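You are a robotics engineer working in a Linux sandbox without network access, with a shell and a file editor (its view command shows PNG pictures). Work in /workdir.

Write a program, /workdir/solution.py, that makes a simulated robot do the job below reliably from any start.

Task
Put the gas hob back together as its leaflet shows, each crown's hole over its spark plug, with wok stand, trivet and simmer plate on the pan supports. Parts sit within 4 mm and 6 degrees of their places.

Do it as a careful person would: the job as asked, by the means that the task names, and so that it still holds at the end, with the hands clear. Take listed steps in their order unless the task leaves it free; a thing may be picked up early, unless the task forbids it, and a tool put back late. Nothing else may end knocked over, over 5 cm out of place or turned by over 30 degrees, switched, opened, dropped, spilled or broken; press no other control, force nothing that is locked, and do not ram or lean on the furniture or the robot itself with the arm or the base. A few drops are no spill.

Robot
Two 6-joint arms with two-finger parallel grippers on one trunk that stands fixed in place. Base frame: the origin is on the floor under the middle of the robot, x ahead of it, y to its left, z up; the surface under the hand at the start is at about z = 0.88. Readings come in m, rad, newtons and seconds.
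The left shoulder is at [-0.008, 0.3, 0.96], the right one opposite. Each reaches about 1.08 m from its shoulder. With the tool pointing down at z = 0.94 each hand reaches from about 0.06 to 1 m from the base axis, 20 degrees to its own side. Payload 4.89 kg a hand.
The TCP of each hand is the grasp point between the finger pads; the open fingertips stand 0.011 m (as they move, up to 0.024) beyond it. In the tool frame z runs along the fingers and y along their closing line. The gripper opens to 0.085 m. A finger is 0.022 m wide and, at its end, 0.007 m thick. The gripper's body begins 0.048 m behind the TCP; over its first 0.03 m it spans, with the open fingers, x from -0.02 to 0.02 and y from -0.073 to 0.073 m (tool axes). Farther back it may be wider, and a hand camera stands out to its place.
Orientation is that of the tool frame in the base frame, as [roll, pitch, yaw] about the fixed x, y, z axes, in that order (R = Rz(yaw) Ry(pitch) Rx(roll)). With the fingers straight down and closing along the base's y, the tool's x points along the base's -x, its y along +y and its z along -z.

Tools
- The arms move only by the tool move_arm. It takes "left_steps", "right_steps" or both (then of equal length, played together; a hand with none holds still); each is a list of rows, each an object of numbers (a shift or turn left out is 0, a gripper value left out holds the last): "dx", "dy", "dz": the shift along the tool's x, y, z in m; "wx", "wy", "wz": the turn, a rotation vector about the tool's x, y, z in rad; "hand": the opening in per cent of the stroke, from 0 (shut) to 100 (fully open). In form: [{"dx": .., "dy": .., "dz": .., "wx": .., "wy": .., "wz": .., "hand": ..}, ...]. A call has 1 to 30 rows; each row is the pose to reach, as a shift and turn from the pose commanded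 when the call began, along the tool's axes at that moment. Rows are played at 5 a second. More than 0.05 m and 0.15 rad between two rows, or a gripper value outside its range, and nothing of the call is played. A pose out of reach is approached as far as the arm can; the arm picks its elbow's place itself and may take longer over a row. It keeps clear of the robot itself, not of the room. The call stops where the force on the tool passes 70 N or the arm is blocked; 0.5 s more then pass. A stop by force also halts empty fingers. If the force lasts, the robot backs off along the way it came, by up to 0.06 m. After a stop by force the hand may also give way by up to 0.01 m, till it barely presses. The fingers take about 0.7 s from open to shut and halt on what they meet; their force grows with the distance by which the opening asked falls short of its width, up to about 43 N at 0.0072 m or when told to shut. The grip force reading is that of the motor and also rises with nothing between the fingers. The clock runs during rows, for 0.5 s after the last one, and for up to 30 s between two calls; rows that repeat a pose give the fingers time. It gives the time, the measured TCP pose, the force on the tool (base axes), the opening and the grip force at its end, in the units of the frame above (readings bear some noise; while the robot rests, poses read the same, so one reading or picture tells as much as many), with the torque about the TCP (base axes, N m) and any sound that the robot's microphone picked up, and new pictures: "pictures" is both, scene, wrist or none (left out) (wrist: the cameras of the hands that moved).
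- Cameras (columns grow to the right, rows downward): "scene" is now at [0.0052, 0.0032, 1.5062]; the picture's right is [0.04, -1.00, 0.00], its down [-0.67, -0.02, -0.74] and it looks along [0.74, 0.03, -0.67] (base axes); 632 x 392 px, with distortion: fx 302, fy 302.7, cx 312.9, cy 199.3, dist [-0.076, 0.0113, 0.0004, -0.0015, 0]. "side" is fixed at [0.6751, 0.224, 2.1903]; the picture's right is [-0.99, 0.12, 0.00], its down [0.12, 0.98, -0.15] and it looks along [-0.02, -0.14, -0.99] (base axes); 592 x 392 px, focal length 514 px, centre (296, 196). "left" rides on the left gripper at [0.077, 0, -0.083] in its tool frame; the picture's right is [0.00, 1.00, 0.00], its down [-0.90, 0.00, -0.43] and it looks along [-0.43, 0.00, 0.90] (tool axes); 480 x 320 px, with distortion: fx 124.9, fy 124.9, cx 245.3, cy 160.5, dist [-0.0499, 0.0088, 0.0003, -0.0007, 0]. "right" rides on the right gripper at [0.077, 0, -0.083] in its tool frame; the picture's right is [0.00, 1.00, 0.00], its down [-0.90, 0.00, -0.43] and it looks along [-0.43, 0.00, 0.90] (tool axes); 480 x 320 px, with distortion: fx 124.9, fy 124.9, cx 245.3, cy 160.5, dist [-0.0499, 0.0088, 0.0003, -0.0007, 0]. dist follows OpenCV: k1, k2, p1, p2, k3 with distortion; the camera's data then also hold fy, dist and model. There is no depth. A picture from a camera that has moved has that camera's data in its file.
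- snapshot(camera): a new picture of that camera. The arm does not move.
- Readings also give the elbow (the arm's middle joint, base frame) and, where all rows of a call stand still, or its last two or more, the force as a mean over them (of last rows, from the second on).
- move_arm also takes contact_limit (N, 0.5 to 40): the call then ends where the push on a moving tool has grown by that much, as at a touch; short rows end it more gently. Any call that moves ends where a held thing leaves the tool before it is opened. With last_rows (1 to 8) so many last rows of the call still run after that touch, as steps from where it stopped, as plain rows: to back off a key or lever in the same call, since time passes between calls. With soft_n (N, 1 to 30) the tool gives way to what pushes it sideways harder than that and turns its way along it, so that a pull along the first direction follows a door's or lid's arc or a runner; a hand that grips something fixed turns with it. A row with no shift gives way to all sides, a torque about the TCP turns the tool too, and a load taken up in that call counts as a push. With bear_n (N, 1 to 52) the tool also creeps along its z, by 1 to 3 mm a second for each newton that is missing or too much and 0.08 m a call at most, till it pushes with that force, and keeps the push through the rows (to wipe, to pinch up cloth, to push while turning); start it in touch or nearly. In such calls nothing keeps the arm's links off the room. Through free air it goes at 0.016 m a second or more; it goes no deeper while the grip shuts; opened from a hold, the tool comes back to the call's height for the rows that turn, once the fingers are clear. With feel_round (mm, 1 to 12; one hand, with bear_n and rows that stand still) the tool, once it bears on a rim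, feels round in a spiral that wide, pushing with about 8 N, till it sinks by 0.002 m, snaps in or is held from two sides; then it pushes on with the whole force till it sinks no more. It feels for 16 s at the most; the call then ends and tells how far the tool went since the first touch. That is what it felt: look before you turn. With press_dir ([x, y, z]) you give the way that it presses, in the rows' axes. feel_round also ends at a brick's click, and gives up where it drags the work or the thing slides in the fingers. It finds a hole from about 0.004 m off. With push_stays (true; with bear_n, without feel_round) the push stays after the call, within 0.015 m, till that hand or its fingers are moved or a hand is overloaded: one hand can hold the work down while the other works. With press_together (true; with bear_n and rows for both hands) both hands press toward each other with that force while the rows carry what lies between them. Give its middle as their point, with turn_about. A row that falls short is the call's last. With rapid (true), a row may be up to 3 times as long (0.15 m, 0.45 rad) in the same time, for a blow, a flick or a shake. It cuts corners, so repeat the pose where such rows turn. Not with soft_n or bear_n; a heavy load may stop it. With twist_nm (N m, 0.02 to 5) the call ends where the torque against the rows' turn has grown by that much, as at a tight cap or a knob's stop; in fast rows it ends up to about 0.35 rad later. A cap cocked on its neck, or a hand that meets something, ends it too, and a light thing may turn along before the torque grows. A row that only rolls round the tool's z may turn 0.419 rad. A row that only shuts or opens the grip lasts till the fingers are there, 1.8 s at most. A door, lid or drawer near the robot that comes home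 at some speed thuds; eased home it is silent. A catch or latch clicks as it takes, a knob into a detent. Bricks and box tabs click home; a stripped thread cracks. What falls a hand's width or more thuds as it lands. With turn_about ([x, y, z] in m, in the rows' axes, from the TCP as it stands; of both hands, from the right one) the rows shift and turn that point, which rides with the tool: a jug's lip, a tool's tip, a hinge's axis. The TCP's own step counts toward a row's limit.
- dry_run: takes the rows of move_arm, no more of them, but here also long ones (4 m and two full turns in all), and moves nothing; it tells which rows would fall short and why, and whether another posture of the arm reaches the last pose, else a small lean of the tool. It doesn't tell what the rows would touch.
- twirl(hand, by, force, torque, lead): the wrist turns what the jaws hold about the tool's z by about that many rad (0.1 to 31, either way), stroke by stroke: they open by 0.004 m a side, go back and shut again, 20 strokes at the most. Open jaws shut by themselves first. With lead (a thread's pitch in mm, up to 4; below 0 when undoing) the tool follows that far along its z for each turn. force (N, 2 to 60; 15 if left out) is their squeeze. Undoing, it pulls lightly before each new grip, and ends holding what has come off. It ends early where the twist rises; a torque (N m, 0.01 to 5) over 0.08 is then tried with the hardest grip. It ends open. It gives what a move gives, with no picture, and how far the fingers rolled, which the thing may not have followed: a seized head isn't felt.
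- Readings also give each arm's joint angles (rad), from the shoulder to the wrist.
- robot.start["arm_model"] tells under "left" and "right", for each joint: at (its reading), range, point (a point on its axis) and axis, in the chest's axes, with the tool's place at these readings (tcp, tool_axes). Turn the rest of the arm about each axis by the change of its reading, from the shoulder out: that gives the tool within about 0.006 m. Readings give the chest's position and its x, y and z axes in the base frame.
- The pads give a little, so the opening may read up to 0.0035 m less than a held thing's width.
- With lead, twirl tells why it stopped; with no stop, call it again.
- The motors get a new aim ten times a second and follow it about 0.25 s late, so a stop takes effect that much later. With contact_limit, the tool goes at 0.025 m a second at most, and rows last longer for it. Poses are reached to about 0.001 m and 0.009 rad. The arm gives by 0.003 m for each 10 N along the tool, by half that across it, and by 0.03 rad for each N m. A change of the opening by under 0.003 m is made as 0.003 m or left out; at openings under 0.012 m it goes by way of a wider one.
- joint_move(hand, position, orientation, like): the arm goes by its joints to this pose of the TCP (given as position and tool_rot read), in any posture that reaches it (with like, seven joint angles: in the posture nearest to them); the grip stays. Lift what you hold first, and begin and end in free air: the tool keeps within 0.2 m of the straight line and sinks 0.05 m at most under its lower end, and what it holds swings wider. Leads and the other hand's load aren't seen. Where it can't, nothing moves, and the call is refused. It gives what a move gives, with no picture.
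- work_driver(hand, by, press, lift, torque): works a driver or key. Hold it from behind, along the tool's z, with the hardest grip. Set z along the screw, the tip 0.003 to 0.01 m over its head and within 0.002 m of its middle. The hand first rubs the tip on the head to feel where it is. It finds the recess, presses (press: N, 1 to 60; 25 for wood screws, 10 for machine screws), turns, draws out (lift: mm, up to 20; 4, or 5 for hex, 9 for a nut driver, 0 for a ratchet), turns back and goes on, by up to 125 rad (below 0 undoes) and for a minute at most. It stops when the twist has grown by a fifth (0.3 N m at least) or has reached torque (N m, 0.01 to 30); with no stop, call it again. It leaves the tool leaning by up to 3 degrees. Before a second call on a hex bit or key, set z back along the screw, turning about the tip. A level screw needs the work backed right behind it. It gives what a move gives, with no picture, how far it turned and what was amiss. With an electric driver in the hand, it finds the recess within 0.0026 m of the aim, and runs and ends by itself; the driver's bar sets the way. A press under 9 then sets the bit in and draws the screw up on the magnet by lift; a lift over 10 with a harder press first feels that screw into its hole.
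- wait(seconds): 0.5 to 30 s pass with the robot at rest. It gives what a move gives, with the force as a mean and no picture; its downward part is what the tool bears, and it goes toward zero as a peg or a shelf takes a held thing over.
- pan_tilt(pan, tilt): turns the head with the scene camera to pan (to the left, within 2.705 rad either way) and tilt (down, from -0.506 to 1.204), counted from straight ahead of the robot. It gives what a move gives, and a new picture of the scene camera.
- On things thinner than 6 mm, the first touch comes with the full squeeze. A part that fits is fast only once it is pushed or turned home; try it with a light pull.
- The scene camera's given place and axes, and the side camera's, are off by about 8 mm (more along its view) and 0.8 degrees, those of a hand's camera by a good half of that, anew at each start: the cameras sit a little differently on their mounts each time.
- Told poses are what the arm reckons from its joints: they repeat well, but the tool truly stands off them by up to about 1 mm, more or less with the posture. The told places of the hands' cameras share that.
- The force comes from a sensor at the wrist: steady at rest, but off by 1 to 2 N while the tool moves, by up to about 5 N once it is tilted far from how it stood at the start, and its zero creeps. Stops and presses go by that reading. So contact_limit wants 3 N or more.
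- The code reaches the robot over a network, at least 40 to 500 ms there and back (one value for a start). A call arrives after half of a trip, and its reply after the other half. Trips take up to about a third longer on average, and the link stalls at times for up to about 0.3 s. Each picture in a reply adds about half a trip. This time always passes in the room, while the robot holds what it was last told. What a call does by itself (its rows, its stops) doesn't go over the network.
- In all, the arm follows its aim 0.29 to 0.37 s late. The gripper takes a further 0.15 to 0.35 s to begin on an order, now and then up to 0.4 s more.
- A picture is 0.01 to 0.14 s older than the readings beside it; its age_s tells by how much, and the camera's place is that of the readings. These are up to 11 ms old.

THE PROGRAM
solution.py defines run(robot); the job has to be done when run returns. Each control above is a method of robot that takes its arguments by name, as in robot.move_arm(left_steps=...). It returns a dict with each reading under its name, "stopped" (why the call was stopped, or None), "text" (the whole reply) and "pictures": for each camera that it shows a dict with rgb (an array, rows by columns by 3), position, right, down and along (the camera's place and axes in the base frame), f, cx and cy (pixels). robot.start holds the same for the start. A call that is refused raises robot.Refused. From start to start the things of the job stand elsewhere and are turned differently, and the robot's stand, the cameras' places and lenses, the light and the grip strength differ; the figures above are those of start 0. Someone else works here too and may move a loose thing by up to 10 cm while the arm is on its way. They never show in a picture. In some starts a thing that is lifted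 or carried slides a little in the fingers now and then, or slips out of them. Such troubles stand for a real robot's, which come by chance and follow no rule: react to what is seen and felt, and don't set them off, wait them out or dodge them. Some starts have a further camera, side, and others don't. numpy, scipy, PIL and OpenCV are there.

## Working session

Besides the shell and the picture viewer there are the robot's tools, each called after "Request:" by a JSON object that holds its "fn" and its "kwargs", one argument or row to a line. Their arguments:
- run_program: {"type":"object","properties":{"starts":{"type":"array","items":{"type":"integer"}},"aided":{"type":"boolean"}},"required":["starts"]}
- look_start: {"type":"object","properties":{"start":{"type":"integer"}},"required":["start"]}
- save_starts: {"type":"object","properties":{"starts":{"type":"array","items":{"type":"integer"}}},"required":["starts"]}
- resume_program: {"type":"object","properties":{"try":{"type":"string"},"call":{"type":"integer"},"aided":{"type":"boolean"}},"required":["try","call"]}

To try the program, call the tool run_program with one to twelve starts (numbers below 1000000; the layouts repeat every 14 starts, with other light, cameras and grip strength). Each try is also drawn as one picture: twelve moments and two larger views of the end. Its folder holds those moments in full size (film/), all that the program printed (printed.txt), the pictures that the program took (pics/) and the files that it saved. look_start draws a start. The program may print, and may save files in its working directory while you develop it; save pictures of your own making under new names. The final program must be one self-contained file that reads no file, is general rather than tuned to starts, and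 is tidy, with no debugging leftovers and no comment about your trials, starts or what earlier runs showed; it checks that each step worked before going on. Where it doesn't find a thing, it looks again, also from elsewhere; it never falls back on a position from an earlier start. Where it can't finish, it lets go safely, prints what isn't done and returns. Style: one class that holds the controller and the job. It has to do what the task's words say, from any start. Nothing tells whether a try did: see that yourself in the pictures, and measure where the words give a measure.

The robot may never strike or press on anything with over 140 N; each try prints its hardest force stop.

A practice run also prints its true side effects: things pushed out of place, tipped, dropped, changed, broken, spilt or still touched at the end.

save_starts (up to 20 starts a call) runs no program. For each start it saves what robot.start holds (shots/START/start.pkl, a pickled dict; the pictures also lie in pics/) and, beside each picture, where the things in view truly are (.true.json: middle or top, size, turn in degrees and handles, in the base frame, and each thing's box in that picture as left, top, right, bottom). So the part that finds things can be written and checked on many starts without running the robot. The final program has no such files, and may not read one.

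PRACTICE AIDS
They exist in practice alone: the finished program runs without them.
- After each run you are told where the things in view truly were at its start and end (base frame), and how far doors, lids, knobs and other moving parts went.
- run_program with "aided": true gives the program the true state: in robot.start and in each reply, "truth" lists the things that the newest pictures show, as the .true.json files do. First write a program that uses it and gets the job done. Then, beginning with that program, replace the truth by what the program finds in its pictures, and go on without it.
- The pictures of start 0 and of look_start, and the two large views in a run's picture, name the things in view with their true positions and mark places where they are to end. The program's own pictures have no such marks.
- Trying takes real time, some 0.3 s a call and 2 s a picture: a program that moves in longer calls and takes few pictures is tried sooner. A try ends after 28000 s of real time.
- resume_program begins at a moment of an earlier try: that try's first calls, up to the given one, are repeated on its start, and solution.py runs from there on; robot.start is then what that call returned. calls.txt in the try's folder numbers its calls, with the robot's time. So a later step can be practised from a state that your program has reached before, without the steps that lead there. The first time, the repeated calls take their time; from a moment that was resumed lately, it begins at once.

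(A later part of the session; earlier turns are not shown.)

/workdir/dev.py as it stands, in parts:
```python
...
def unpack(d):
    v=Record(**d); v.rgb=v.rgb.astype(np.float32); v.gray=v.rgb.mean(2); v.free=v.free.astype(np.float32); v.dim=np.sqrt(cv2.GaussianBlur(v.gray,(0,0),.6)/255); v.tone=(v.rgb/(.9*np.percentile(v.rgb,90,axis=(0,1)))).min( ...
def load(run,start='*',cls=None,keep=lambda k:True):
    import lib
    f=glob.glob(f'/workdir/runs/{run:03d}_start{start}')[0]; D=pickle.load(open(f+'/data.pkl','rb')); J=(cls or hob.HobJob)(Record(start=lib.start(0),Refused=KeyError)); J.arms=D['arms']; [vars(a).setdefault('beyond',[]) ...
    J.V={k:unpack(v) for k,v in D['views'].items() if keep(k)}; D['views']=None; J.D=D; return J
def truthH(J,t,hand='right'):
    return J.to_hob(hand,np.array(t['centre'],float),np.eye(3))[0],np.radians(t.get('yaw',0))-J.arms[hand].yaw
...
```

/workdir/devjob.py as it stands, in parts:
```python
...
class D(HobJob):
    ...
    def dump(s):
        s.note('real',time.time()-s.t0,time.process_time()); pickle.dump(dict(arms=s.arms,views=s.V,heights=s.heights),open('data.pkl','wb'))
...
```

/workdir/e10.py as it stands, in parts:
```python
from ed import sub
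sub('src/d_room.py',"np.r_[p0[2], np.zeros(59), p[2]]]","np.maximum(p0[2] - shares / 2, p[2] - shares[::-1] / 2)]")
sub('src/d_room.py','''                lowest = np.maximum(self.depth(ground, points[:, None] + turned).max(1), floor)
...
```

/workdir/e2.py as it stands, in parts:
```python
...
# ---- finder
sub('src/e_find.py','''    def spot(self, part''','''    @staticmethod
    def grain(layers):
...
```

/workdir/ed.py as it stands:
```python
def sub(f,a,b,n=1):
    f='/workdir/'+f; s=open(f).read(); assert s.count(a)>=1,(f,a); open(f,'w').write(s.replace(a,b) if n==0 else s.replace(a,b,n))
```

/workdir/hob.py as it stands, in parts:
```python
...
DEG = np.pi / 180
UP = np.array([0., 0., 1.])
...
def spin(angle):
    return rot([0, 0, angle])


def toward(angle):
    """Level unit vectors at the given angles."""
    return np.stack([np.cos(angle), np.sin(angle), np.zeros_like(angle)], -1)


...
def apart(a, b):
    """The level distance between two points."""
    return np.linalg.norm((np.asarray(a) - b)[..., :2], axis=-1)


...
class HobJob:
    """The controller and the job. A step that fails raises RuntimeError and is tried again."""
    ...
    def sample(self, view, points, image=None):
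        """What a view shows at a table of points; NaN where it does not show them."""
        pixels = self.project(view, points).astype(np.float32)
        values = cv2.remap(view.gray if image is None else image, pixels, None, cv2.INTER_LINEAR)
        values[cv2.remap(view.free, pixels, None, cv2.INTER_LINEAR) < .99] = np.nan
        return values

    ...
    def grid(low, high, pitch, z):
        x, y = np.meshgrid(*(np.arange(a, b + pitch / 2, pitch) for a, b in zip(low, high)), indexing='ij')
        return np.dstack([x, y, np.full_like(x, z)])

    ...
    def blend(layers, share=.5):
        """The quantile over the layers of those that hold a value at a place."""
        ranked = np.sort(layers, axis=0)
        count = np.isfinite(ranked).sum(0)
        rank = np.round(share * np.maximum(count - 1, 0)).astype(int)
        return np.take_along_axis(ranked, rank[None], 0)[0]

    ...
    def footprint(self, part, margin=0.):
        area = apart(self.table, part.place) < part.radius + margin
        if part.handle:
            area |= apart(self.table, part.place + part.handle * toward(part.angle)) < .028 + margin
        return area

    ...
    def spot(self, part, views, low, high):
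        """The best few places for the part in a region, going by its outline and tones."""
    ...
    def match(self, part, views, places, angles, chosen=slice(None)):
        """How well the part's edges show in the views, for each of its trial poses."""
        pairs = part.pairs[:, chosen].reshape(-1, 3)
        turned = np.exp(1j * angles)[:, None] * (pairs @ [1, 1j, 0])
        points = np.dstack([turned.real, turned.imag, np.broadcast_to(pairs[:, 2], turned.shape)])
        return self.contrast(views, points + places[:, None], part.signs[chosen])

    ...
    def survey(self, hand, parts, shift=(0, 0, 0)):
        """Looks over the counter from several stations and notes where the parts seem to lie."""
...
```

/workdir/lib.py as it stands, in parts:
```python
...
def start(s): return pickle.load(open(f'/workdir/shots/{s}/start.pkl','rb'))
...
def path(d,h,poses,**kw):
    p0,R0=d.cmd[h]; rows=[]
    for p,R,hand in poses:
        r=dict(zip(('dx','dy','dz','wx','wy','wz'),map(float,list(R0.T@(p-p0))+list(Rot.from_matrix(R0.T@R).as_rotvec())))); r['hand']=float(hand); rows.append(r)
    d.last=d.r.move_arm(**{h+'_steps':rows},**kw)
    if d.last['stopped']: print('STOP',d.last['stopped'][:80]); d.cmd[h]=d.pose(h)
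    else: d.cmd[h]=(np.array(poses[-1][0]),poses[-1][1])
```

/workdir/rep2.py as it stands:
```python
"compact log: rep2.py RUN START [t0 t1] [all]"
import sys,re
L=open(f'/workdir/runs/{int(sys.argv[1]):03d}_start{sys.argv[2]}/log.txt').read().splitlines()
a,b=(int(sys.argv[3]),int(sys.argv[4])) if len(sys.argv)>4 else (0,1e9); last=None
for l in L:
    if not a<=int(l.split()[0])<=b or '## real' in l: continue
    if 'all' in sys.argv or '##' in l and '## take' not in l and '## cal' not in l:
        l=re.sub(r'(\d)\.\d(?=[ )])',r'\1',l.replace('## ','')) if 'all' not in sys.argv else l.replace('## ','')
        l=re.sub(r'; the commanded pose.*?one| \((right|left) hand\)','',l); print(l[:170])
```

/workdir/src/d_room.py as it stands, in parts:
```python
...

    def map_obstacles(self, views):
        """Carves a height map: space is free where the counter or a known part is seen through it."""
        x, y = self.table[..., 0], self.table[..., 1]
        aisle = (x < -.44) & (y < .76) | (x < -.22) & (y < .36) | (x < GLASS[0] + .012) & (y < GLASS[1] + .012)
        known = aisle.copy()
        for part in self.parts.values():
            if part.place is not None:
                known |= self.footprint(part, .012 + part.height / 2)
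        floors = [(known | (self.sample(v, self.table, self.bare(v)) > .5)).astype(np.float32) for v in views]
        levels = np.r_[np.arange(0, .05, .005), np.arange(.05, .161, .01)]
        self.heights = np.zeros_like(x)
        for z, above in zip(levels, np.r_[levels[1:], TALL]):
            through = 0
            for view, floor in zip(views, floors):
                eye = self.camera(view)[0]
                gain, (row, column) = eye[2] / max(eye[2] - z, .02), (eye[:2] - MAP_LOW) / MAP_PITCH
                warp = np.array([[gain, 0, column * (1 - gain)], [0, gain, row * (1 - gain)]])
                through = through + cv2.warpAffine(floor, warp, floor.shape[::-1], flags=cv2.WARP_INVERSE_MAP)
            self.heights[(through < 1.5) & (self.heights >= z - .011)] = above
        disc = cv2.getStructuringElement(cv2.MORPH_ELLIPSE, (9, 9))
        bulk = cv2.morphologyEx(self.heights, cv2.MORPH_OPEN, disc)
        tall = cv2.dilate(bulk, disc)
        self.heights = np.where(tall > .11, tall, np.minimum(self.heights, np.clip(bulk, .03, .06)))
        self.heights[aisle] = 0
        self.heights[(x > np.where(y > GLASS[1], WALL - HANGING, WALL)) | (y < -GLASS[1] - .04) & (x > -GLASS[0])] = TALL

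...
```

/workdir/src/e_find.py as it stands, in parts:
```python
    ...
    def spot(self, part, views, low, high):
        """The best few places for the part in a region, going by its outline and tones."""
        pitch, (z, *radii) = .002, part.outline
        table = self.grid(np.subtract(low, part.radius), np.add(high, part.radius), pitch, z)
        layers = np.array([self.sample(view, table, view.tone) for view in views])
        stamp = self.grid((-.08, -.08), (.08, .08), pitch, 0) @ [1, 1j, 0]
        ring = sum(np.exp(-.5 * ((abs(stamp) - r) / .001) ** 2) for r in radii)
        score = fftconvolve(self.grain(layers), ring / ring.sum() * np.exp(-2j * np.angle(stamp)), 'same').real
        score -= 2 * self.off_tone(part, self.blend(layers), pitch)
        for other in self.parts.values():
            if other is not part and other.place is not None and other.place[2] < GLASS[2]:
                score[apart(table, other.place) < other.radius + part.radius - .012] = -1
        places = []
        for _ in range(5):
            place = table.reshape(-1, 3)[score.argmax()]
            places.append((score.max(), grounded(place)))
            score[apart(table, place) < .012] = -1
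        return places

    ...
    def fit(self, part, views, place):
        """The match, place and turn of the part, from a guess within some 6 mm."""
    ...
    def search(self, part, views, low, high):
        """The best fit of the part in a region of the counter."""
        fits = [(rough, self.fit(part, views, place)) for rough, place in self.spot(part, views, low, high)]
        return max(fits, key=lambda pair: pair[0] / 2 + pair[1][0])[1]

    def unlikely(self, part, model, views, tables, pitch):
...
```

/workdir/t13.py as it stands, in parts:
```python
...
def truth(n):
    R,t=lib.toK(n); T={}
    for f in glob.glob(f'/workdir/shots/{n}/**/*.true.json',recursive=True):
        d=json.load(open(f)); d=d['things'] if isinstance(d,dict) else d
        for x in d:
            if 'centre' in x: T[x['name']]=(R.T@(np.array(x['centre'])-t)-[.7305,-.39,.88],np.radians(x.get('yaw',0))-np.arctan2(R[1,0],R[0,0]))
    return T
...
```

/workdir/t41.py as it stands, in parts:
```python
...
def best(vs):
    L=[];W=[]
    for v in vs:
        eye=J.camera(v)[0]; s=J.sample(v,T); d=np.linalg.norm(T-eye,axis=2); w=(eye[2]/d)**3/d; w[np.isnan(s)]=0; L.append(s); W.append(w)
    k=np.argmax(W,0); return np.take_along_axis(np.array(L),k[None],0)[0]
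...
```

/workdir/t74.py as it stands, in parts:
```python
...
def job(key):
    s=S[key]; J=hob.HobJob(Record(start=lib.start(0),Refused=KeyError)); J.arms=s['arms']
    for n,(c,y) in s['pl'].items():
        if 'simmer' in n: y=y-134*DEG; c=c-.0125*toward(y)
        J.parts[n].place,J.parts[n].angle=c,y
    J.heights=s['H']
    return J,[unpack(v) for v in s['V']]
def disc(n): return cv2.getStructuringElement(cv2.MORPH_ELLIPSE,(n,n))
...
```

View /workdir/v/a.png

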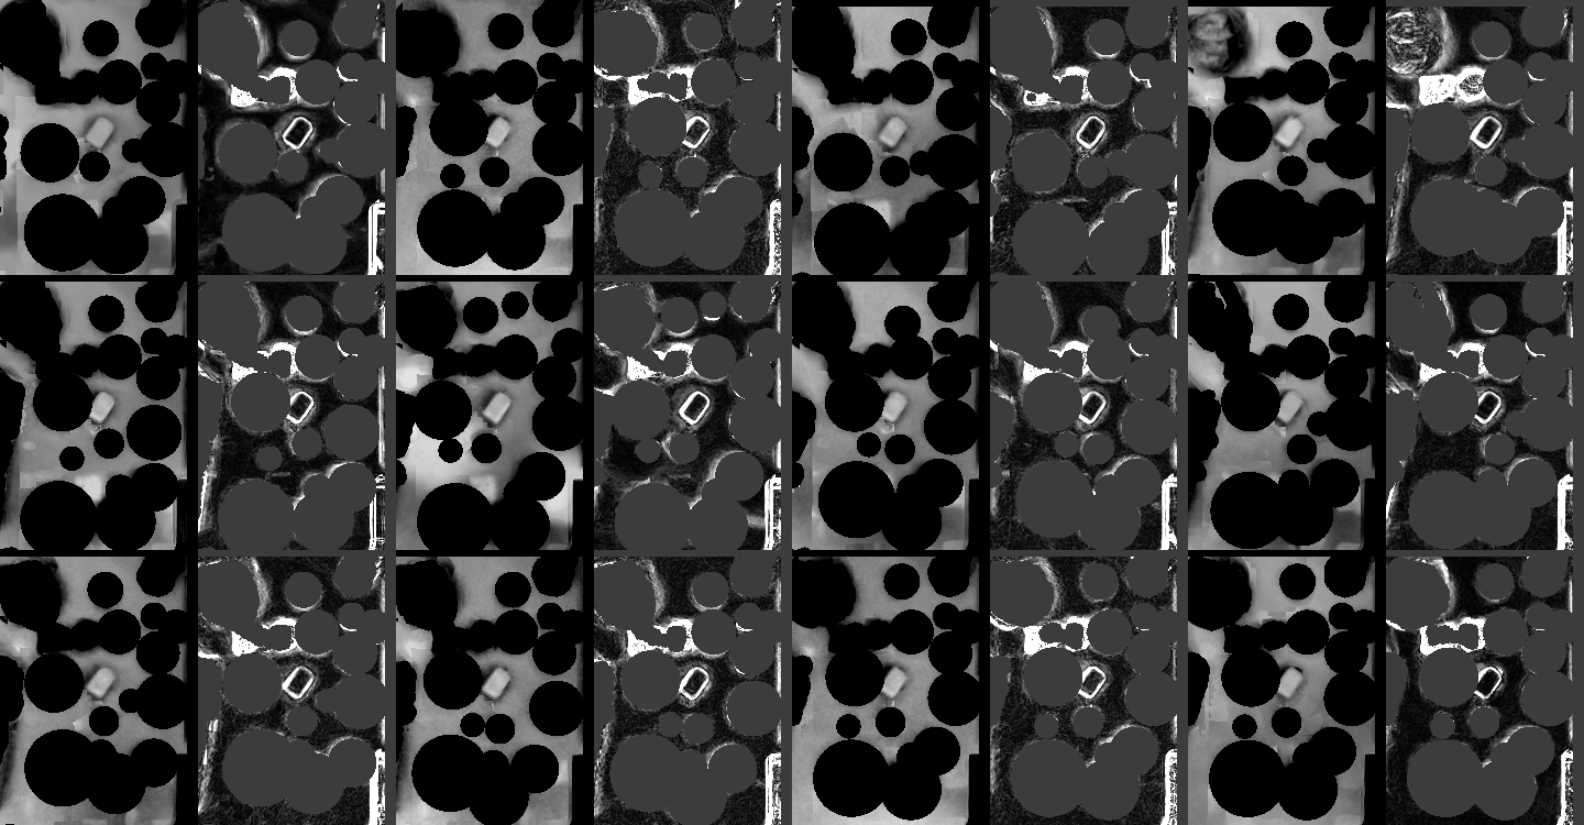

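```bash
cd /workdir && cat > t75.py <<'E'
from t74 import *
def things(J,V,th=.03):
    x,y=J.table[...,0],J.table[...,1]
    known=(x < -.44) & (y < .76) | (x < -.22) & (y < .36) | (x < GLASS[0] + .012) & (y < GLASS[1] + .012)
    for P in J.parts.values():
        if P.place is not None: known|=J.footprint(P,.012+P.height/2)
    slopes=J.blend([np.gradient(np.log(J.sample(v,J.table+.015*UP)+5)) for v in V])
    outline=(np.nan_to_num(np.hypot(*slopes))>th)&J.worktop&~known&(J.heights<.04)
    area=np.zeros(outline.shape,np.uint8)
    for c in cv2.findContours(outline.astype(np.uint8),cv2.RETR_EXTERNAL,cv2.CHAIN_APPROX_SIMPLE)[0]:
        cv2.fillConvexPoly(area,cv2.convexHull(c),1)
    return cv2.morphologyEx(area*~known,cv2.MORPH_OPEN,disc(7))>0,known
if __name__=='__main__':
  rows=[];row=[]
  for key in list(S):
    J,V=job(key); A,known=things(J,V)
    im=np.nan_to_num(J.blend([J.sample(v,J.table,v.rgb) for v in V]))
    im[J.heights>.1]*=[1,.4,.4]; im[(J.heights<.1)&(J.heights>0)]*=[1,1,.3]; im[A]*=[.3,1,.3]
    sl=(slice(80,330),slice(240,420))
    row+=[im[sl][::-1,::-1]]
    loc=(J.table-[-.071,.533,0])@spin(-36*DEG); m=(abs(loc[...,0])<.0395)&(abs(loc[...,1])<.025)
    print(key,f'{A[m].mean():.2f}',end='; ')
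    if len(row)==9: rows.append(np.hstack(row)); row=[]
  while len(row)<9: row.append(row[0]*0)
  rows.append(np.hstack(row))
  cv2.imwrite('v/a.png',np.vstack(rows).astype(np.uint8)[...,::-1])
E
python t75.py 2>&1 | tail -3
```

```text
(46, 126) 0.94; (46, 127) 0.88; (46, 128) 0.99; (46, 129) 0.99; (46, 130) 0.88; (46, 132) 0.87; (46, 134) 0.87; (46, 135) 1.00; (46, 136) 0.90; (46, 137) 0.99; (46, 138) 0.88; (46, 139) 1.00; (47, 152) 0.88; (48, 140) 0.94; (48, 141) 0.88; (48, 142) 1.00; (48, 143) 0.99; (48, 144) 0.88; (48, 145) 0.95; (48, 147) 1.00; (48, 148) 0.88; (48, 149) 0.99; (48, 150) 0.87; (48, 153) 0.98; (48, 166) 0.87; (49, 143) 0.99; (49, 147) 0.99; (49, 155) 0.89; (49, 156) 1.00; (49, 158) 0.89; (49, 160) 0.88; (49, 161) 0.99; (49, 165) 0.98; (49, 166) 0.87; (49, 180) 0.87; 
```

View /workdir/v/a.png

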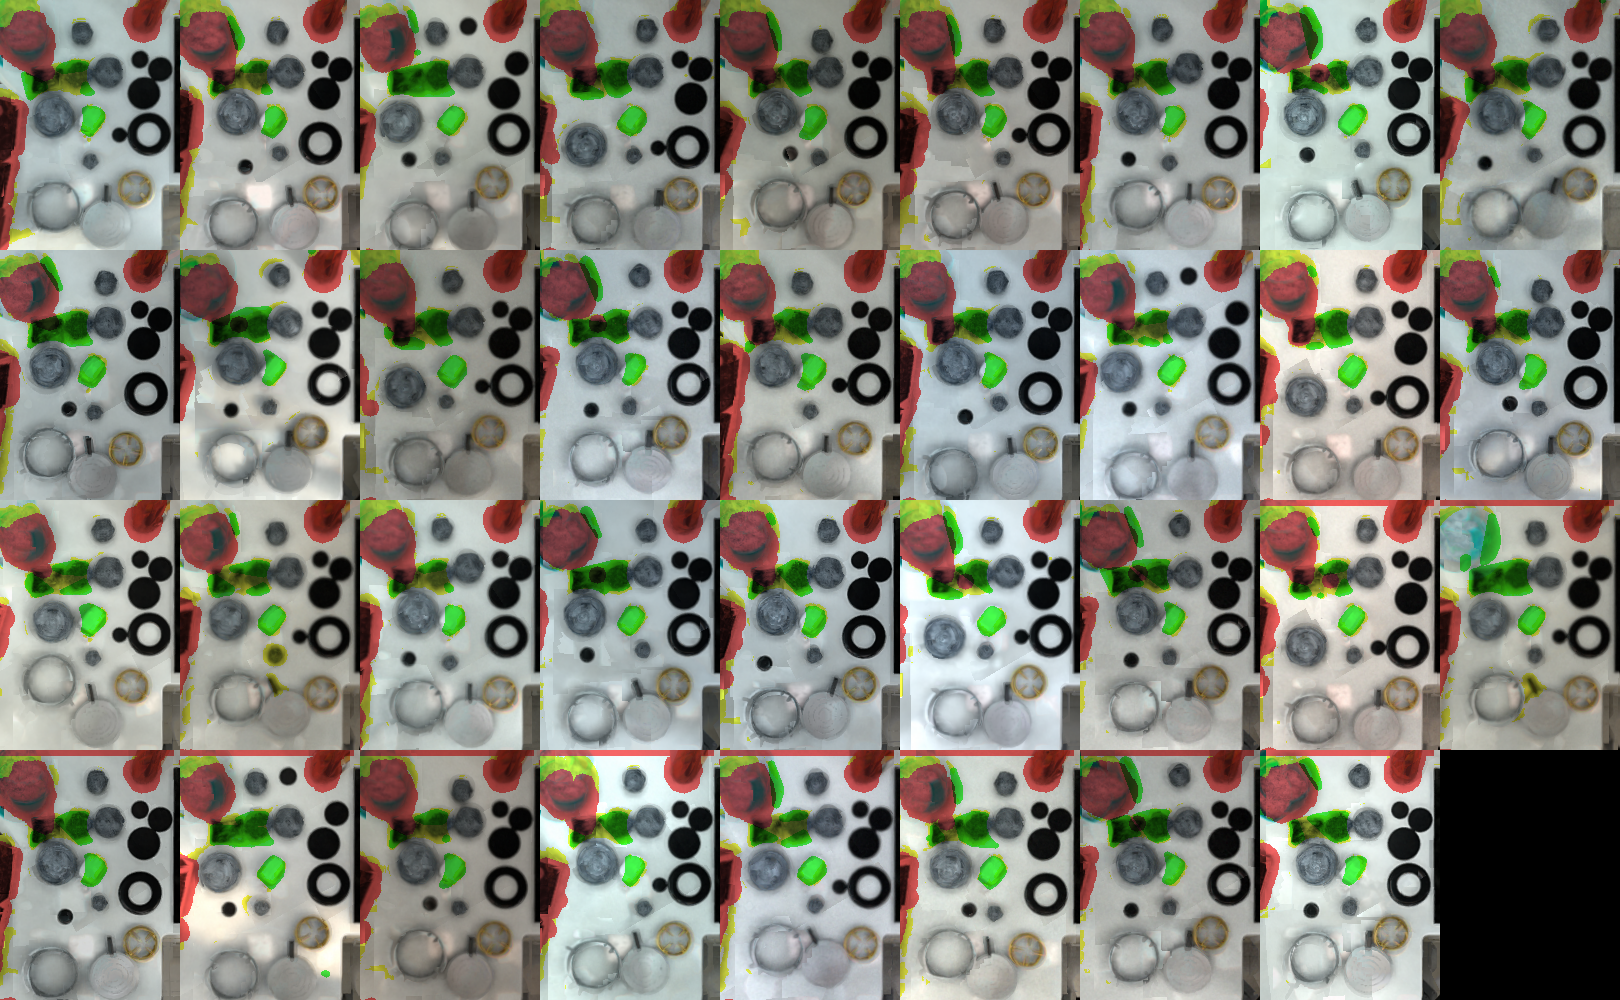

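```bash
cd /workdir && cp -r src src_ctx10 && python - <<'E'
from ed import sub
sub('src/d_room.py','''    def map_obstacles(self, views):
''','''    def outlined(self, views, unknown):
        """Where low things lie, even as pale as the counter: inside the outlines on which the views agree."""
        slopes = self.blend([np.gradient(np.log(self.sample(v, self.table + .015 * UP) + 5)) for v in views])
        outline = (np.nan_to_num(np.hypot(*slopes)) > .03) & unknown
        area = np.zeros(outline.shape, np.uint8)
        for contour in cv2.findContours(outline.astype(np.uint8), cv2.RETR_EXTERNAL, cv2.CHAIN_APPROX_SIMPLE)[0]:
            cv2.fillConvexPoly(area, cv2.convexHull(contour), 1)
        return cv2.morphologyEx(area * unknown, cv2.MORPH_OPEN, np.ones((6, 6))) > 0

    def map_obstacles(self, views):
''')
sub('src/d_room.py','''        self.heights[aisle] = 0
''','''        self.heights[self.outlined(views, self.worktop & ~known & (self.heights < .03))] = .03
        self.heights[aisle] = 0
''')
E
python build.py; python rep2.py 49 147 0 1800 | cut -c1-200 | head -120
```

```text
63 CARRY wok crown (-72 660 0) | (-74 660 11) y-95 t0
116 check wok crown 0.35 (-0 0) 120.00 | (-75 164 24) y-87 t0
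116 CARRY small crown (-177 523 0) | (-178 524 10) y-15 t0
211 check small crown 0.50 (-0 -0) 360.03 | (-76 -163 17) y-16 t0
211 CARRY medium crown (180 519 0) | (179 520 9) y3 t0
272 check medium crown 0.31 (0 0) 360.07 | (125 151 20) y-27 t0
272 CARRY large crown (65 482 0) | (64 484 9) y-153 t0
294 lever 21.70 -11.94 | (64 483 9) y-153 t0
298 lever 23.10 -13.92 | (63 483 9) y-153 t0
302 lever 21.80 -11.48 | (62 483 9) y-153 t0
305 lever 22.60 -16.02 | (62 482 9) y-153 t0
309 lever 22.10 -17.81 | (61 482 9) y-153 t0
313 lever 21.30 -17.00 | (60 482 9) y-153 t0
325 in hand 0.19 (0 -0 0) 0.00 | (60 481 21) y-153 t0
344 CARRY large crown (-205 465 0) | (-209 461 9) y-155 t0
371 lever 21.70 -0.02 | (-209 461 9) y-155 t0
380 in hand 0.29 (0 -0 0) 0.35 | (-209 461 21) y-155 t1
412 check large crown 0.44 (-2 -1) 360.57 | (122 -162 20) y-21 t0
412 CARRY wok ring (-123 362 0) | (-124 363 3) y-92 t0
468 check wok ring 0.26 (1 -1) 1.15 | (-74 162 36) y-91 t0
468 CARRY wok cap (-121 451 0) | (-123 451 2) y-92 t0
492 TROUBLE the wok cap is not in the fingers | (-140 406 2) y-93 t0
496 CARRY wok cap (-141 395 0) | (-140 406 2) y-93 t0
507 hunt 1.02 (-139 406 -2) (-3 0 0) 0.00 from (-141 395 0) | (-140 406 2) y-93 t0
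513 CARRY medium cap (81 327 0) | (78 328 2) y-90 t0
557 check medium crown 0.06 0.02 | (126 151 30) y-90 t0
557 CARRY small cap (109 388 0) | (108 388 2) y-90 t0
606 check small crown 0.05 0.02 | (-76 -163 28) y-90 t0
606 CARRY wok cap (-139 406 0) | (-140 406 2) y-93 t0
653 check wok cap 0.40 (-0 2) -1.72 | (-75 165 35) y-93 t0
653 CARRY large cap (8 376 0) | (7 377 2) y-90 t0
754 nudge 0.04 | (128 -161 31) y-98 t1
764 nudge 0.81 | (128 -161 31) y-98 t1
773 nudge 0.39 | (128 -161 31) y-98 t1
783 nudge 0.73 | (124 -162 30) y-98 t0
788 check large crown 0.07 0.02 | (124 -162 30) y-98 t0
788 CARRY left pan support  | (300 110 197) y-89 t104
797 leaning 0.64 (335 109 390) 14.50 | (300 110 197) y-89 t104
833 pinch (34 113 0) (-0 -0 -0) | (34 114 32) y-91 t1
848 pinch (34 113 0) (0 0 0) | (35 114 32) y-91 t1
859 CARRY right pan support  | (299 -169 198) y-89 t104
870 leaning 0.82 (332 -171 391) 14.00 | (299 -169 198) y-89 t104
905 pinch (34 -166 0) (0 -0 -0) | (36 -162 27) y-90 t1
919 pinch (34 -164 0) (-0 0 0) | (35 -164 27) y-90 t1
942 pinch (24 -162 0) (-0 -0 0) | (25 -162 27) y-90 t1
957 pinch (24 -162 0) (-0 0 0) | (25 -162 27) y-90 t1
960 CARRY left pan support (24 126 0) | (24 127 29) y-91 t0
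970 pinch (24 126 0) (0 -0 0) | (24 127 29) y-91 t0
985 pinch (24 126 0) (0 0 -0) | (24 127 29) y-91 t0
1006 pinch (24 120 0) (-0 -0 -0) | (25 121 29) y-91 t0
1021 pinch (24 120 0) (-0 -0 -0) | (25 121 29) y-91 t0
1025 CARRY trivet (-289 389 0) | (-292 388 8) y-95 t0
1074 check trivet 0.38 (0 0) 0.35 | (-75 -162 53) y-90 t1
1074 CARRY wok stand (158 719 0) | (-306 636 21) y-91 t0
1098 hunt 0.28 (151 731 52) (5 4 0) 36.00 from (158 719 0) | (-306 636 21) y-91 t0
1136 hunt 0.15 (184 734 51) (1 -9 0) 34.50 from (258 719 0) | (-306 636 21) y-91 t0
1146 hunt 0.16 (107 860 13) (14 0 0) 1.50 from (158 819 0) | (-306 636 21) y-91 t0
1161 hunt 0.13 (-8 648 35) (4 -6 0) 88.50 from (58 719 0) | (-306 636 21) y-91 t0
1176 hunt 0.14 (89 600 6) (-4 -12 0) 31.50 from (158 619 0) | (-306 636 21) y-91 t0
1176 TROUBLE the wok stand is not to be found | (-306 636 21) y-91 t0
1182 CARRY simmer plate (-304 642 0) | (-337 499 10) y160 t0
1198 hunt 0.59 (-306 635 10) (1 0 0) 273.00 from (-304 642 0) | (-337 499 10) y160 t0
1219 TROUBLE the simmer plate is not in the fingers | (-327 486 10) y176 t0
1223 CARRY simmer plate (-306 635 0) | (-327 486 10) y176 t0
1233 hunt 0.47 (-304 619 9) (-1 1 0) 283.50 from (-306 635 0) | (-327 486 10) y176 t0
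1253 TROUBLE the simmer plate is not in the fingers | (-325 471 10) y175 t0
1256 CARRY simmer plate (-304 619 0) | (-326 471 10) y175 t0
1265 hunt 0.48 (-300 602 10) (1 -0 0) 283.50 from (-304 619 0) | (-326 471 10) y175 t0
1290 TROUBLE the simmer plate is not in the fingers | (-326 471 20) y175 t1
1295 CARRY simmer plate (-300 602 0) | (-325 470 10) y175 t0
1308 hunt 0.31 (-297 603 14) (-4 -0 0) 226.50 from (-300 602 0) | (-325 470 10) y175 t0
1338 CARRY wok stand (158 719 0) | (-300 603 21) y-95 t0
1359 hunt 0.26 (148 722 13) (7 -13 0) 21.00 from (158 719 0) | (-300 603 21) y-95 t0
1438 check wok stand 0.39 (0 0) 90.07 | (-73 170 67) y-91 t0
1438 CARRY simmer plate (-334 461 0) | (-325 470 10) y175 t0
1478 TROUBLE the simmer plate is not in the fingers | (13 188 79) y4 t15
1481 CARRY simmer plate (-4 191 5) | (13 188 79) y4 t15
1492 hunt 0.42 (-73 168 56) (0 0 0) 232.50 from (-4 191 5) | (13 188 79) y4 t15
1509 TROUBLE the simmer plate is not in the fingers | (14 192 78) y6 t14
1513 CARRY simmer plate (-73 168 5) | (14 192 78) y6 t14
1527 hunt 0.41 (-79 168 55) (2 4 0) 226.50 from (-73 168 5) | (14 192 78) y6 t14
1545 TROUBLE the simmer plate is not in the fingers | (-1 196 78) y10 t15
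1550 CARRY simmer plate (-79 168 5) | (-0 198 78) y11 t14
1562 hunt 0.38 (-93 165 55) (1 2 0) 232.50 from (-79 168 5) | (-0 198 78) y11 t14
1599 hunt 0.33 (2 204 57) (-6 10 0) 237.00 from (16 140 5) | (-0 198 78) y11 t14
1614 hunt 0.32 (5 209 60) (4 9 0) 160.50 from (-51 264 5) | (-0 198 78) y11 t14
1629 hunt 0.32 (-103 167 51) (-5 9 0) 141.00 from (-175 196 5) | (-0 198 78) y11 t14
1644 hunt 0.24 (-70 135 14) (18 5 0) 183.00 from (-107 72 5) | (-0 198 78) y11 t14
1670 TROUBLE the simmer plate is not in the fingers | (-12 197 79) y15 t14
1674 CARRY simmer plate (-93 166 5) | (-11 197 79) y15 t14
1688 hunt 0.38 (-102 160 55) (-2 2 0) 238.50 from (-93 166 5) | (-11 197 79) y15 t14
1721 hunt 0.32 (-7 207 57) (1 3 0) 244.50 from (-18 231 5) | (-11 197 79) y15 t14
1737 hunt 0.22 (-113 173 55) (-1 9 0) 58.50 from (-159 241 5) | (-11 197 79) y15 t14
1752 hunt 0.37 (-113 157 51) (5 13 0) 148.50 from (-169 100 5) | (-11 197 79) y15 t14
1768 hunt 0.28 (-98 159 56) (1 6 0) 225.00 from (-28 90 5) | (-11 197 79) y15 t14
1786 TROUBLE the simmer plate is not in the fingers | (-10 218 66) y46 t34
```

```bash
cd /workdir && cat t60.py; cat > t76.py <<'E'
from dev import *
J=load(49,147,keep=lambda k:'simmer' in k or 'stand' in k or 'survey' in k and 'None' in k)
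ks=list(J.V); print([ (k[:3],round(J.V[k].time)) for k in ks])
def crop(v,name,z,r=.13):
    t=v.truth.get(name)
    if not t: return np.zeros((261,261,3))
    c,y=truthH(J,t,v.hand); return np.nan_to_num(J.sample(v,J.grid(c[:2]-r,c[:2]+r,.001,z),v.rgb))[:261,:261][::-1,::-1]
S=[J.V[k] for k in ks if 'None' in k][:5]
rows=[np.hstack([crop(v,'simmer plate',.011) for v in S]),np.hstack([crop(v,'wok stand',.022) for v in S])]
C=[J.V[k] for k in ks if 'simmer' in k and 1182<J.V[k].time<1200][:5]
rows.append(np.hstack([crop(v,'wok stand',.022) for v in C]))
C=[J.V[k] for k in ks if 'simmer' in k and 1438<J.V[k].time<1495][:5]
rows.append(np.hstack([crop(v,'simmer plate',.011 if v.time<1470 else .07) for v in C]))
cv2.imwrite('v/a.png',np.vstack(rows).astype(np.uint8)[...,::-1])
E
python t76.py
```

```text
"survey scores on all stored runs"
from dev import *
import sys,lib,t13,warnings; warnings.simplefilter('ignore')
from multiprocessing import Pool
def one(d):
    run,st=int(d.split('/')[-1][:3]),int(d.split('start')[-1]); J=load(run,st,keep=lambda k:k.split()[1]=='None' and 'survey' in k); V=list(J.V.values())
    T=t13.truth(st%14); out=[]
    if not V: return d,[]
    for P in J.parts.values():
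        sc,pl,an=J.search(P,V,(-.45,.3),(.28,.8)); c,y=T[tn(P.name)]
        if 'simmer' in P.name: c=c-.0125*toward(y-134*DEG)
        if sc>P.sure/2: P.place=pl
        out.append((P.name,sc/P.sure,apart(pl,c)*1e3))
    return d,out
if __name__=='__main__':
    ds=sorted(sum([glob.glob(f'/workdir/runs/{a}') for a in sys.argv[1:]],[]))
    with Pool(2) as p: R=p.map(one,ds)
    for d,o in R:
        bad=[f'{n} {s:.2f} e{e:.0f}' for n,s,e in o if s<.7 or e>8]
        if bad: print(d[-12:],bad)
    for i,n in enumerate(SHAPES): s=np.array([o[i][1] for d,o in R if o]); print(n,np.round(np.percentile(s,[0,10,50]),2),end='; ')
[('010', 41), ('011', 44), ('012', 47), ('013', 50), ('014', 60), ('015', 63), ('068', 1089), ('069', 1091), ('070', 1095), ('071', 1098), ('072', 1104), ('073', 1108), ('074', 1111), ('075', 1115), ('076', 1119), ('077', 1125), ('078', 1132), ('079', 1136), ('080', 1141), ('081', 1143), ('082', 1146), ('083', 1154), ('084', 1158), ('085', 1161), ('086', 1168), ('087', 1170), ('088', 1173), ('089', 1176), ('090', 1190), ('091', 1193), ('092', 1196), ('093', 1198), ('094', 1210), ('095', 1226), ('096', 1230), ('097', 1233), ('098', 1244), ('099', 1259), ('100', 1262), ('101', 1265), ('102', 1277), ('103', 1298), ('104', 1302), ('105', 1305), ('106', 1308), ('107', 1314), ('108', 1318), ('109', 1321), ('110', 1325), ('111', 1331), ('112', 1338), ('113', 1347), ('114', 1350), ('115', 1353), ('116', 1356), ('117', 1359), ('118', 1366), ('119', 1369), ('120', 1373), ('121', 1377), ('122', 1380), ('123', 1384), ('124', 1390), ('125', 1402), ('126', 1438), ('127', 1455), ('128', 1460), ('129', 1484), ('130', 1486), ('131', 1489), ('132', 1492), ('133', 1501), ('134', 1518), ('135', 1521), ('136', 1524), ('137', 1527), ('138', 1536), ('139', 1554), ('140', 1557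), ('141', 1560), ('142', 1562), ('143', 1570), ('144', 1573), ('145', 1577), ('146', 1585), ('147', 1590), ('148', 1593), ('149', 1596), ('150', 1599), ('151', 1605), ('152', 1608), ('153', 1611), ('154', 1614), ('155', 1620), ('156', 1623), ('157', 1626), ('158', 1629), ('159', 1636), ('160', 1639), ('161', 1642), ('162', 1644), ('163', 1661), ('164', 1679), ('165', 1682), ('166', 1684), ('167', 1688), ('168', 1695), ('169', 1699), ('170', 1712), ('171', 1715), ('172', 1718), ('173', 1721), ('174', 1728), ('175', 1731), ('176', 1734), ('177', 1737), ('178', 1744), ('179', 1747), ('180', 1750), ('181', 1752), ('182', 1759), ('183', 1762), ('184', 1765), ('185', 1768), ('186', 1777)]Traceback (most recent call last):
  File "/workdir/t76.py", line 14, in <module>
    cv2.imwrite('v/a.png',np.vstack(rows).astype(np.uint8)[...,::-1])
                          ~~~~~~~~~^^^^^^
    return _nx.concatenate(arrs, 0, dtype=dtype, casting=casting)
           ~~~~~~~~~~~~~~~^^^^^^^^^^^^^^^^^^^^^^^^^^^^^^^^^^^^^^^
ValueError: all the input array dimensions except for the concatenation axis must match exactly, but along dimension 1, the array at index 0 has size 1305 and the array at index 2 has size 1044
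```

View /workdir/v/a.png

```text
The path /workdir/v/a.png does not exist. Please provide a valid path.
```

```bash
cd /workdir && sed -i 's/1182<J.V\[k\].time<1200/1182<J.V[k].time<1212/; s/^ks=list(J.V); print.*/ks=list(J.V)/' t76.py && python t76.py
```

```text
(no output)
```

View /workdir/v/a.png

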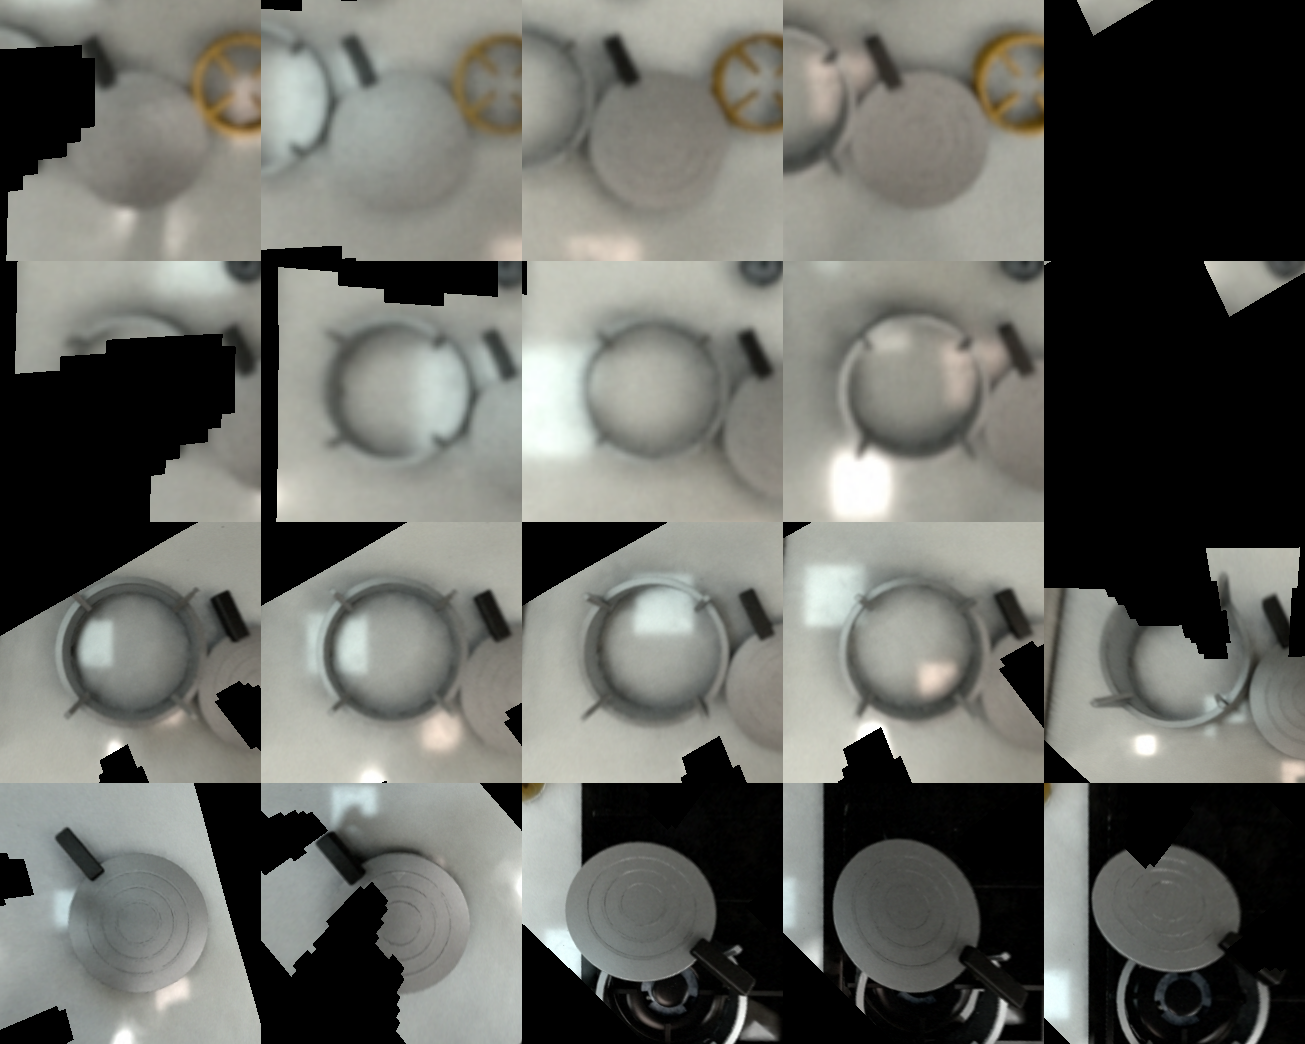

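```bash
cd /workdir && cat > t77.py <<'E'
"survey guesses on the cached surveys, with extra blur"
from dev import *
import sys,lib,warnings; warnings.simplefilter('ignore')
from multiprocessing import Pool
if not os.path.exists('sv'):
    os.mkdir('sv'); S=pickle.load(open('surveys.pkl','rb'))
    for k,s in S.items(): pickle.dump(s,open(f'sv/{k[0]}_{k[1]}.pkl','wb'))
    del S; os.remove('surveys.pkl')
def job(f,blur=0):
    s=pickle.load(open(f,'rb')); J=hob.HobJob(Record(start=lib.start(0),Refused=KeyError)); J.arms=s['arms']; T={}
    for n,(c,y) in s['pl'].items():
        if 'simmer' in n: y=y-134*DEG; c=c-.0125*toward(y)
        T[n]=c,y
    if blur:
        for v in s['V']: v['rgb']=cv2.GaussianBlur(v['rgb'],(0,0),blur)
    return J,[unpack(v) for v in s['V']],T
def one(a):
    J,V,T=job(*a); out=[]
    J.look_down=lambda *a,it=iter(V+[None]*6),**k: next(it)
    sc={}
    J.survey('right',J.parts.values())
    return a,[(P.name,apart(P.place,T[P.name][0])*1e3) for P in J.parts.values() if P.name in T]
if __name__=='__main__':
    A=[(f,float(b)) for b in sys.argv[1:] for f in sorted(glob.glob('sv/*'))]
    with Pool(2) as p: R=p.map(one,A)
    for a,o in R:
        bad=[f'{n} e{e:.0f}' for n,e in o if e>12]
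        if bad: print(a,bad)
E
time python t77.py 0 1
```

```text
('sv/48_147.pkl', 0.0) ['trivet e13']
('sv/49_147.pkl', 0.0) ['simmer plate e154', 'wok stand e470']
('sv/46_134.pkl', 1.0) ['simmer plate e164', 'wok stand e479']
('sv/46_136.pkl', 1.0) ['simmer plate e179', 'wok stand e516']
('sv/48_147.pkl', 1.0) ['trivet e12', 'simmer plate e159', 'wok stand e475']
('sv/49_147.pkl', 1.0) ['simmer plate e160', 'wok stand e462']
real	2m22.513s
user	4m37.721s
sys	0m0.555s
```

```bash
cd /workdir && cat t61.py t62.py t63.py t64.py; ls -la hunt*.pkl; cat > t78.py <<'E'
from t77 import *
def one(a):
    J,V,T=job(*a); P=J.parts['simmer plate']
    if P.name not in T: return a,[]
    for n in list(SHAPES)[:10]:
        if n in T: J.parts[n].place=T[n][0]
    out=[]
    for rough,place in J.spot(P,V,(-.45,.3),(.28,.8)):
        s,p,an=J.fit(P,V,place); m=J.match(P,V,p[None],np.array([an]),P.marks)[0]
        out.append(f'e{apart(p,T[P.name][0])*1e3:.0f} r{rough:.2f} s{s:.2f} m{m:.2f}')
    return a,out
if __name__=='__main__':
    A=[(f'sv/{k}.pkl',b) for k,b in (('49_147',0),('49_147',1),('46_134',1),('46_136',1),('48_147',1),('49_180',0),('49_160',0),('49_165',1.5))]
    with Pool(2) as p:
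        for a,o in p.map(one,A): print(a,' | '.join(o))
E
python t78.py
```

```text
"close scores (measure, approach) relative to sure"
from dev import *
import sys,lib,t13,warnings; warnings.simplefilter('ignore')
from multiprocessing import Pool
def one(d):
    run,st=int(d.split('/')[-1][:3]),int(d.split('start')[-1]); J=load(run,st,keep=lambda k:'measure' in k or 'approach' in k); out=[]
    for k,v in J.V.items():
        n=[n for n in SHAPES if k[4:].startswith(n)]
        if not n or tn(n[0]) not in v.truth: continue
        P=J.parts[n[0]]; t=v.truth[tn(P.name)]; c,y=truthH(J,t,v.hand)
        if t['tilt']>1 or c[2]>P.height/2+.002 or apart(c,J.camera(v)[0])>.16: continue
        if 'simmer' in P.name: c=c-.0125*toward(y-134*DEG)
        sc,pl,an=J.fit(P,[v],at(c,0)); out.append((P.name,'measure' in k,sc/P.sure,st))
    return out
if __name__=='__main__':
    ds=sorted(sum([glob.glob(f'/workdir/runs/{a}') for a in sys.argv[1:]],[]))
    with Pool(2) as p: R=sum(p.map(one,ds),[])
    for n in SHAPES:
        for m in(True,False):
            s=sorted((o[2],o[3]) for o in R if o[0]==n and o[1]==m); print(n if m else '    appr',' '.join(f'{a:.2f}@{b}' for a,b in s[:3]),f'med {s[len(s)//2][0]:.2f}' if s else '',end='' if m else '\n')
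"collect all hunts into one small dataset"
from dev import *
import lib
out=[]
for f in sorted(glob.glob('/workdir/runs/*/hunts.pkl')):
    d=f.split('/')[-2]; run,st=int(d[:3]),int(d.split('start')[-1]); H=pickle.load(open(f,'rb')); D=pickle.load(open(f.replace('hunts','data'),'rb')); seen=[]
    for h in H:
        t=h['truth']
        if not t or not all(k in D['views'] for k in h['keys']): continue
        key=(h['name'],tuple(np.round(t['centre'],2)),tuple(np.round(h['middle'],2)))
        if key in seen: continue
        seen.append(key); h=dict(h,views=[D['views'][k] for k in h['keys']],arms=D['arms'],heights=D['heights'].astype(np.float32),id=f'{run}/{st}'); out.append(h)
print(len(out)); pickle.dump(out,open('/workdir/hunts_all.pkl','wb'))
"evaluate stray finder: t63.py TAG 'code' [names]"
from dev import *
import lib,sys,time,warnings; warnings.simplefilter('ignore')
from multiprocessing import Pool
cv2.setNumThreads(1)
H=pickle.load(open('/workdir/hunts_all.pkl','rb')); S=lib.start(0)
exec(sys.argv[2])
def one(i):
    h=H[i]; J=hob.HobJob(Record(start=S,Refused=KeyError)); J.arms=h['arms']; V=[unpack(v) for v in h['views']]; P=J.parts[h['name']]
    for k,(p,d) in h['state'].items(): J.parts[k].place,J.parts[k].done=p,d
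    J.heights=h['heights']
    for x,d in zip(J.supports,h['sup']): x.done=d; x.place=x.goal if d or P.name in ACCESSORIES else None
    c,y=truthH(J,h['truth'],V[0].hand)
    if 'simmer' in P.name: c=c-.0125*toward(y-134*DEG)
    sc,pl,tilt,an=J.search_astray(P,V,h['middle']); mid=pl+tilt@UP*P.height/2
    return i,h['id'],P.name,bool(abs(c-h['middle'])[:2].max()<.068),sc,apart(mid,c)*1e3,(mid-c)[2]*1e3,h['truth']['tilt'],(c*1e3).round()
if __name__=='__main__':
    with Pool(2) as p: R=p.map(one,[i for i,h in enumerate(H) if len(sys.argv)<4 or any(a in h['name'] for a in sys.argv[3:])],1)
    pickle.dump(R,open(f'/workdir/hunt_{sys.argv[1]}.pkl','wb'))
    I=[r for r in R if r[3]]; ok=[r for r in I if r[5]<6]; print('in range',len(I),'found',len(ok),'found>.3',sum(r[4]>.3 for r in ok),'out of range',len(R)-len(I),'junk>.3',sum(r[4]>.3 and r[5]>=6 for r in R))
import pickle,sys
A,B=[{r[0]:r for r in pickle.load(open(f'/workdir/hunt_{a}.pkl','rb'))} for a in sys.argv[1:3]]
last=None
for i,b in B.items():
    a=A[i]
    if (b[3] and (b[5]>6 or a[5]>6 or b[4]<.4)) or (not b[3] and b[5]>6 and b[4]>.25):
        print(i,b[1],b[2],'in' if b[3] else 'OUT',f'{a[4]:.2f} e{a[5]:.0f} -> {b[4]:.2f} e{b[5]:.0f} dz{b[6]:.0f} t{b[7]}',b[8].astype(int))
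-rw-r--r-- 1 agent agent     26871 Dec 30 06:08 hunt_w0.pkl
-rw-r--r-- 1 agent agent     26871 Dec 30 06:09 hunt_w1.pkl
-rw-r--r-- 1 agent agent     26871 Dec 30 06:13 hunt_w2.pkl
-rw-r--r-- 1 agent agent 474002891 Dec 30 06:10 hunts_all.pkl
('sv/49_147.pkl', 0) e153 r0.31 s0.03 m0.10 | e154 r0.31 s0.03 m0.09 | e2 r0.28 s0.04 m0.26 | e154 r0.27 s0.03 m0.08 | e154 r0.26 s0.03 m0.10
('sv/49_147.pkl', 1) e160 r0.39 s0.03 m0.09 | e155 r0.35 s0.03 m0.07 | e156 r0.31 s0.03 m0.09 | e1 r0.30 s0.03 m0.22 | e163 r0.28 s0.03 m0.09
('sv/46_134.pkl', 1) e164 r0.36 s0.03 m0.09 | e163 r0.31 s0.03 m0.09 | e166 r0.31 s0.03 m0.09 | e165 r0.30 s0.03 m0.09 | e167 r0.30 s0.03 m0.09
('sv/46_136.pkl', 1) e179 r0.36 s0.03 m0.08 | e176 r0.32 s0.03 m0.08 | e2 r0.31 s0.04 m0.19 | e157 r0.31 s0.03 m0.10 | e132 r0.30 s0.03 m0.11
('sv/48_147.pkl', 1) e159 r0.38 s0.03 m0.09 | e158 r0.34 s0.03 m0.07 | e10 r0.31 s0.03 m0.22 | e165 r0.30 s0.03 m0.10 | e159 r0.30 s0.03 m0.09
('sv/49_180.pkl', 0) e1 r0.35 s0.08 m0.26 | e166 r0.23 s0.03 m0.11 | e167 r0.22 s0.04 m0.12 | e163 r0.19 s0.03 m0.10 | e183 r0.19 s0.03 m0.11
('sv/49_160.pkl', 0) e1 r0.32 s0.06 m0.29 | e146 r0.22 s0.05 m0.09 | e578 r0.21 s0.04 m0.12 | e573 r0.21 s0.04 m0.14 | e139 r0.18 s0.04 m0.09
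('sv/49_165.pkl', 1.5) e3 r0.39 s0.03 m0.22 | e157 r0.38 s0.03 m0.07 | e153 r0.32 s0.02 m0.07 | e153 r0.30 s0.03 m0.07 | e139 r0.28 s0.03 m0.06
```

```bash
cd /workdir && python - <<'E'
from ed import sub
sub('src/e_find.py','''            score[apart(table, place) < .012] = -1
''','''            score[apart(table, place) < max(.012, part.radius / 2)] = -1
''')
sub('src/e_find.py','''        """The best fit of the part in a region of the counter."""
        fits = [(rough, self.fit(part, views, place)) for rough, place in self.spot(part, views, low, high)]
        return max(fits, key=lambda pair: pair[0] / 2 + pair[1][0])[1]
''','''        """The best fit of the part in a region of the counter; a handle counts most, as it shows best."""
        fits = []
        for rough, guess in self.spot(part, views, low, high):
            score, place, angle = fit = self.fit(part, views, guess)
            handle = part.handle and self.match(part, views, place[None], np.array([angle]), part.marks)[0]
            fits.append((rough / 2 + score + 1.5 * handle, fit))
        return max(fits, key=lambda pair: pair[0])[1]
''')
E
python build.py; time python t77.py 0 1.3; sed -i "s/if not t or not all/if h['name'] not in ACCESSORIES or not t or not all/; s/hunts_all/hunts_acc/" t62.py; python t62.py
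```

```text
('sv/48_147.pkl', 0.0) ['trivet e13']
('sv/46_128.pkl', 1.3) ['wok stand e536']
('sv/48_142.pkl', 1.3) ['wok stand e13']
('sv/48_145.pkl', 1.3) ['wok stand e406']
('sv/48_147.pkl', 1.3) ['trivet e13', 'wok stand e21']
('sv/48_149.pkl', 1.3) ['wok stand e13']
('sv/49_143.pkl', 1.3) ['wok stand e524']
('sv/49_155.pkl', 1.3) ['wok stand e13']
65
real	2m31.028s
user	4m46.573s
sys	0m6.406s
```

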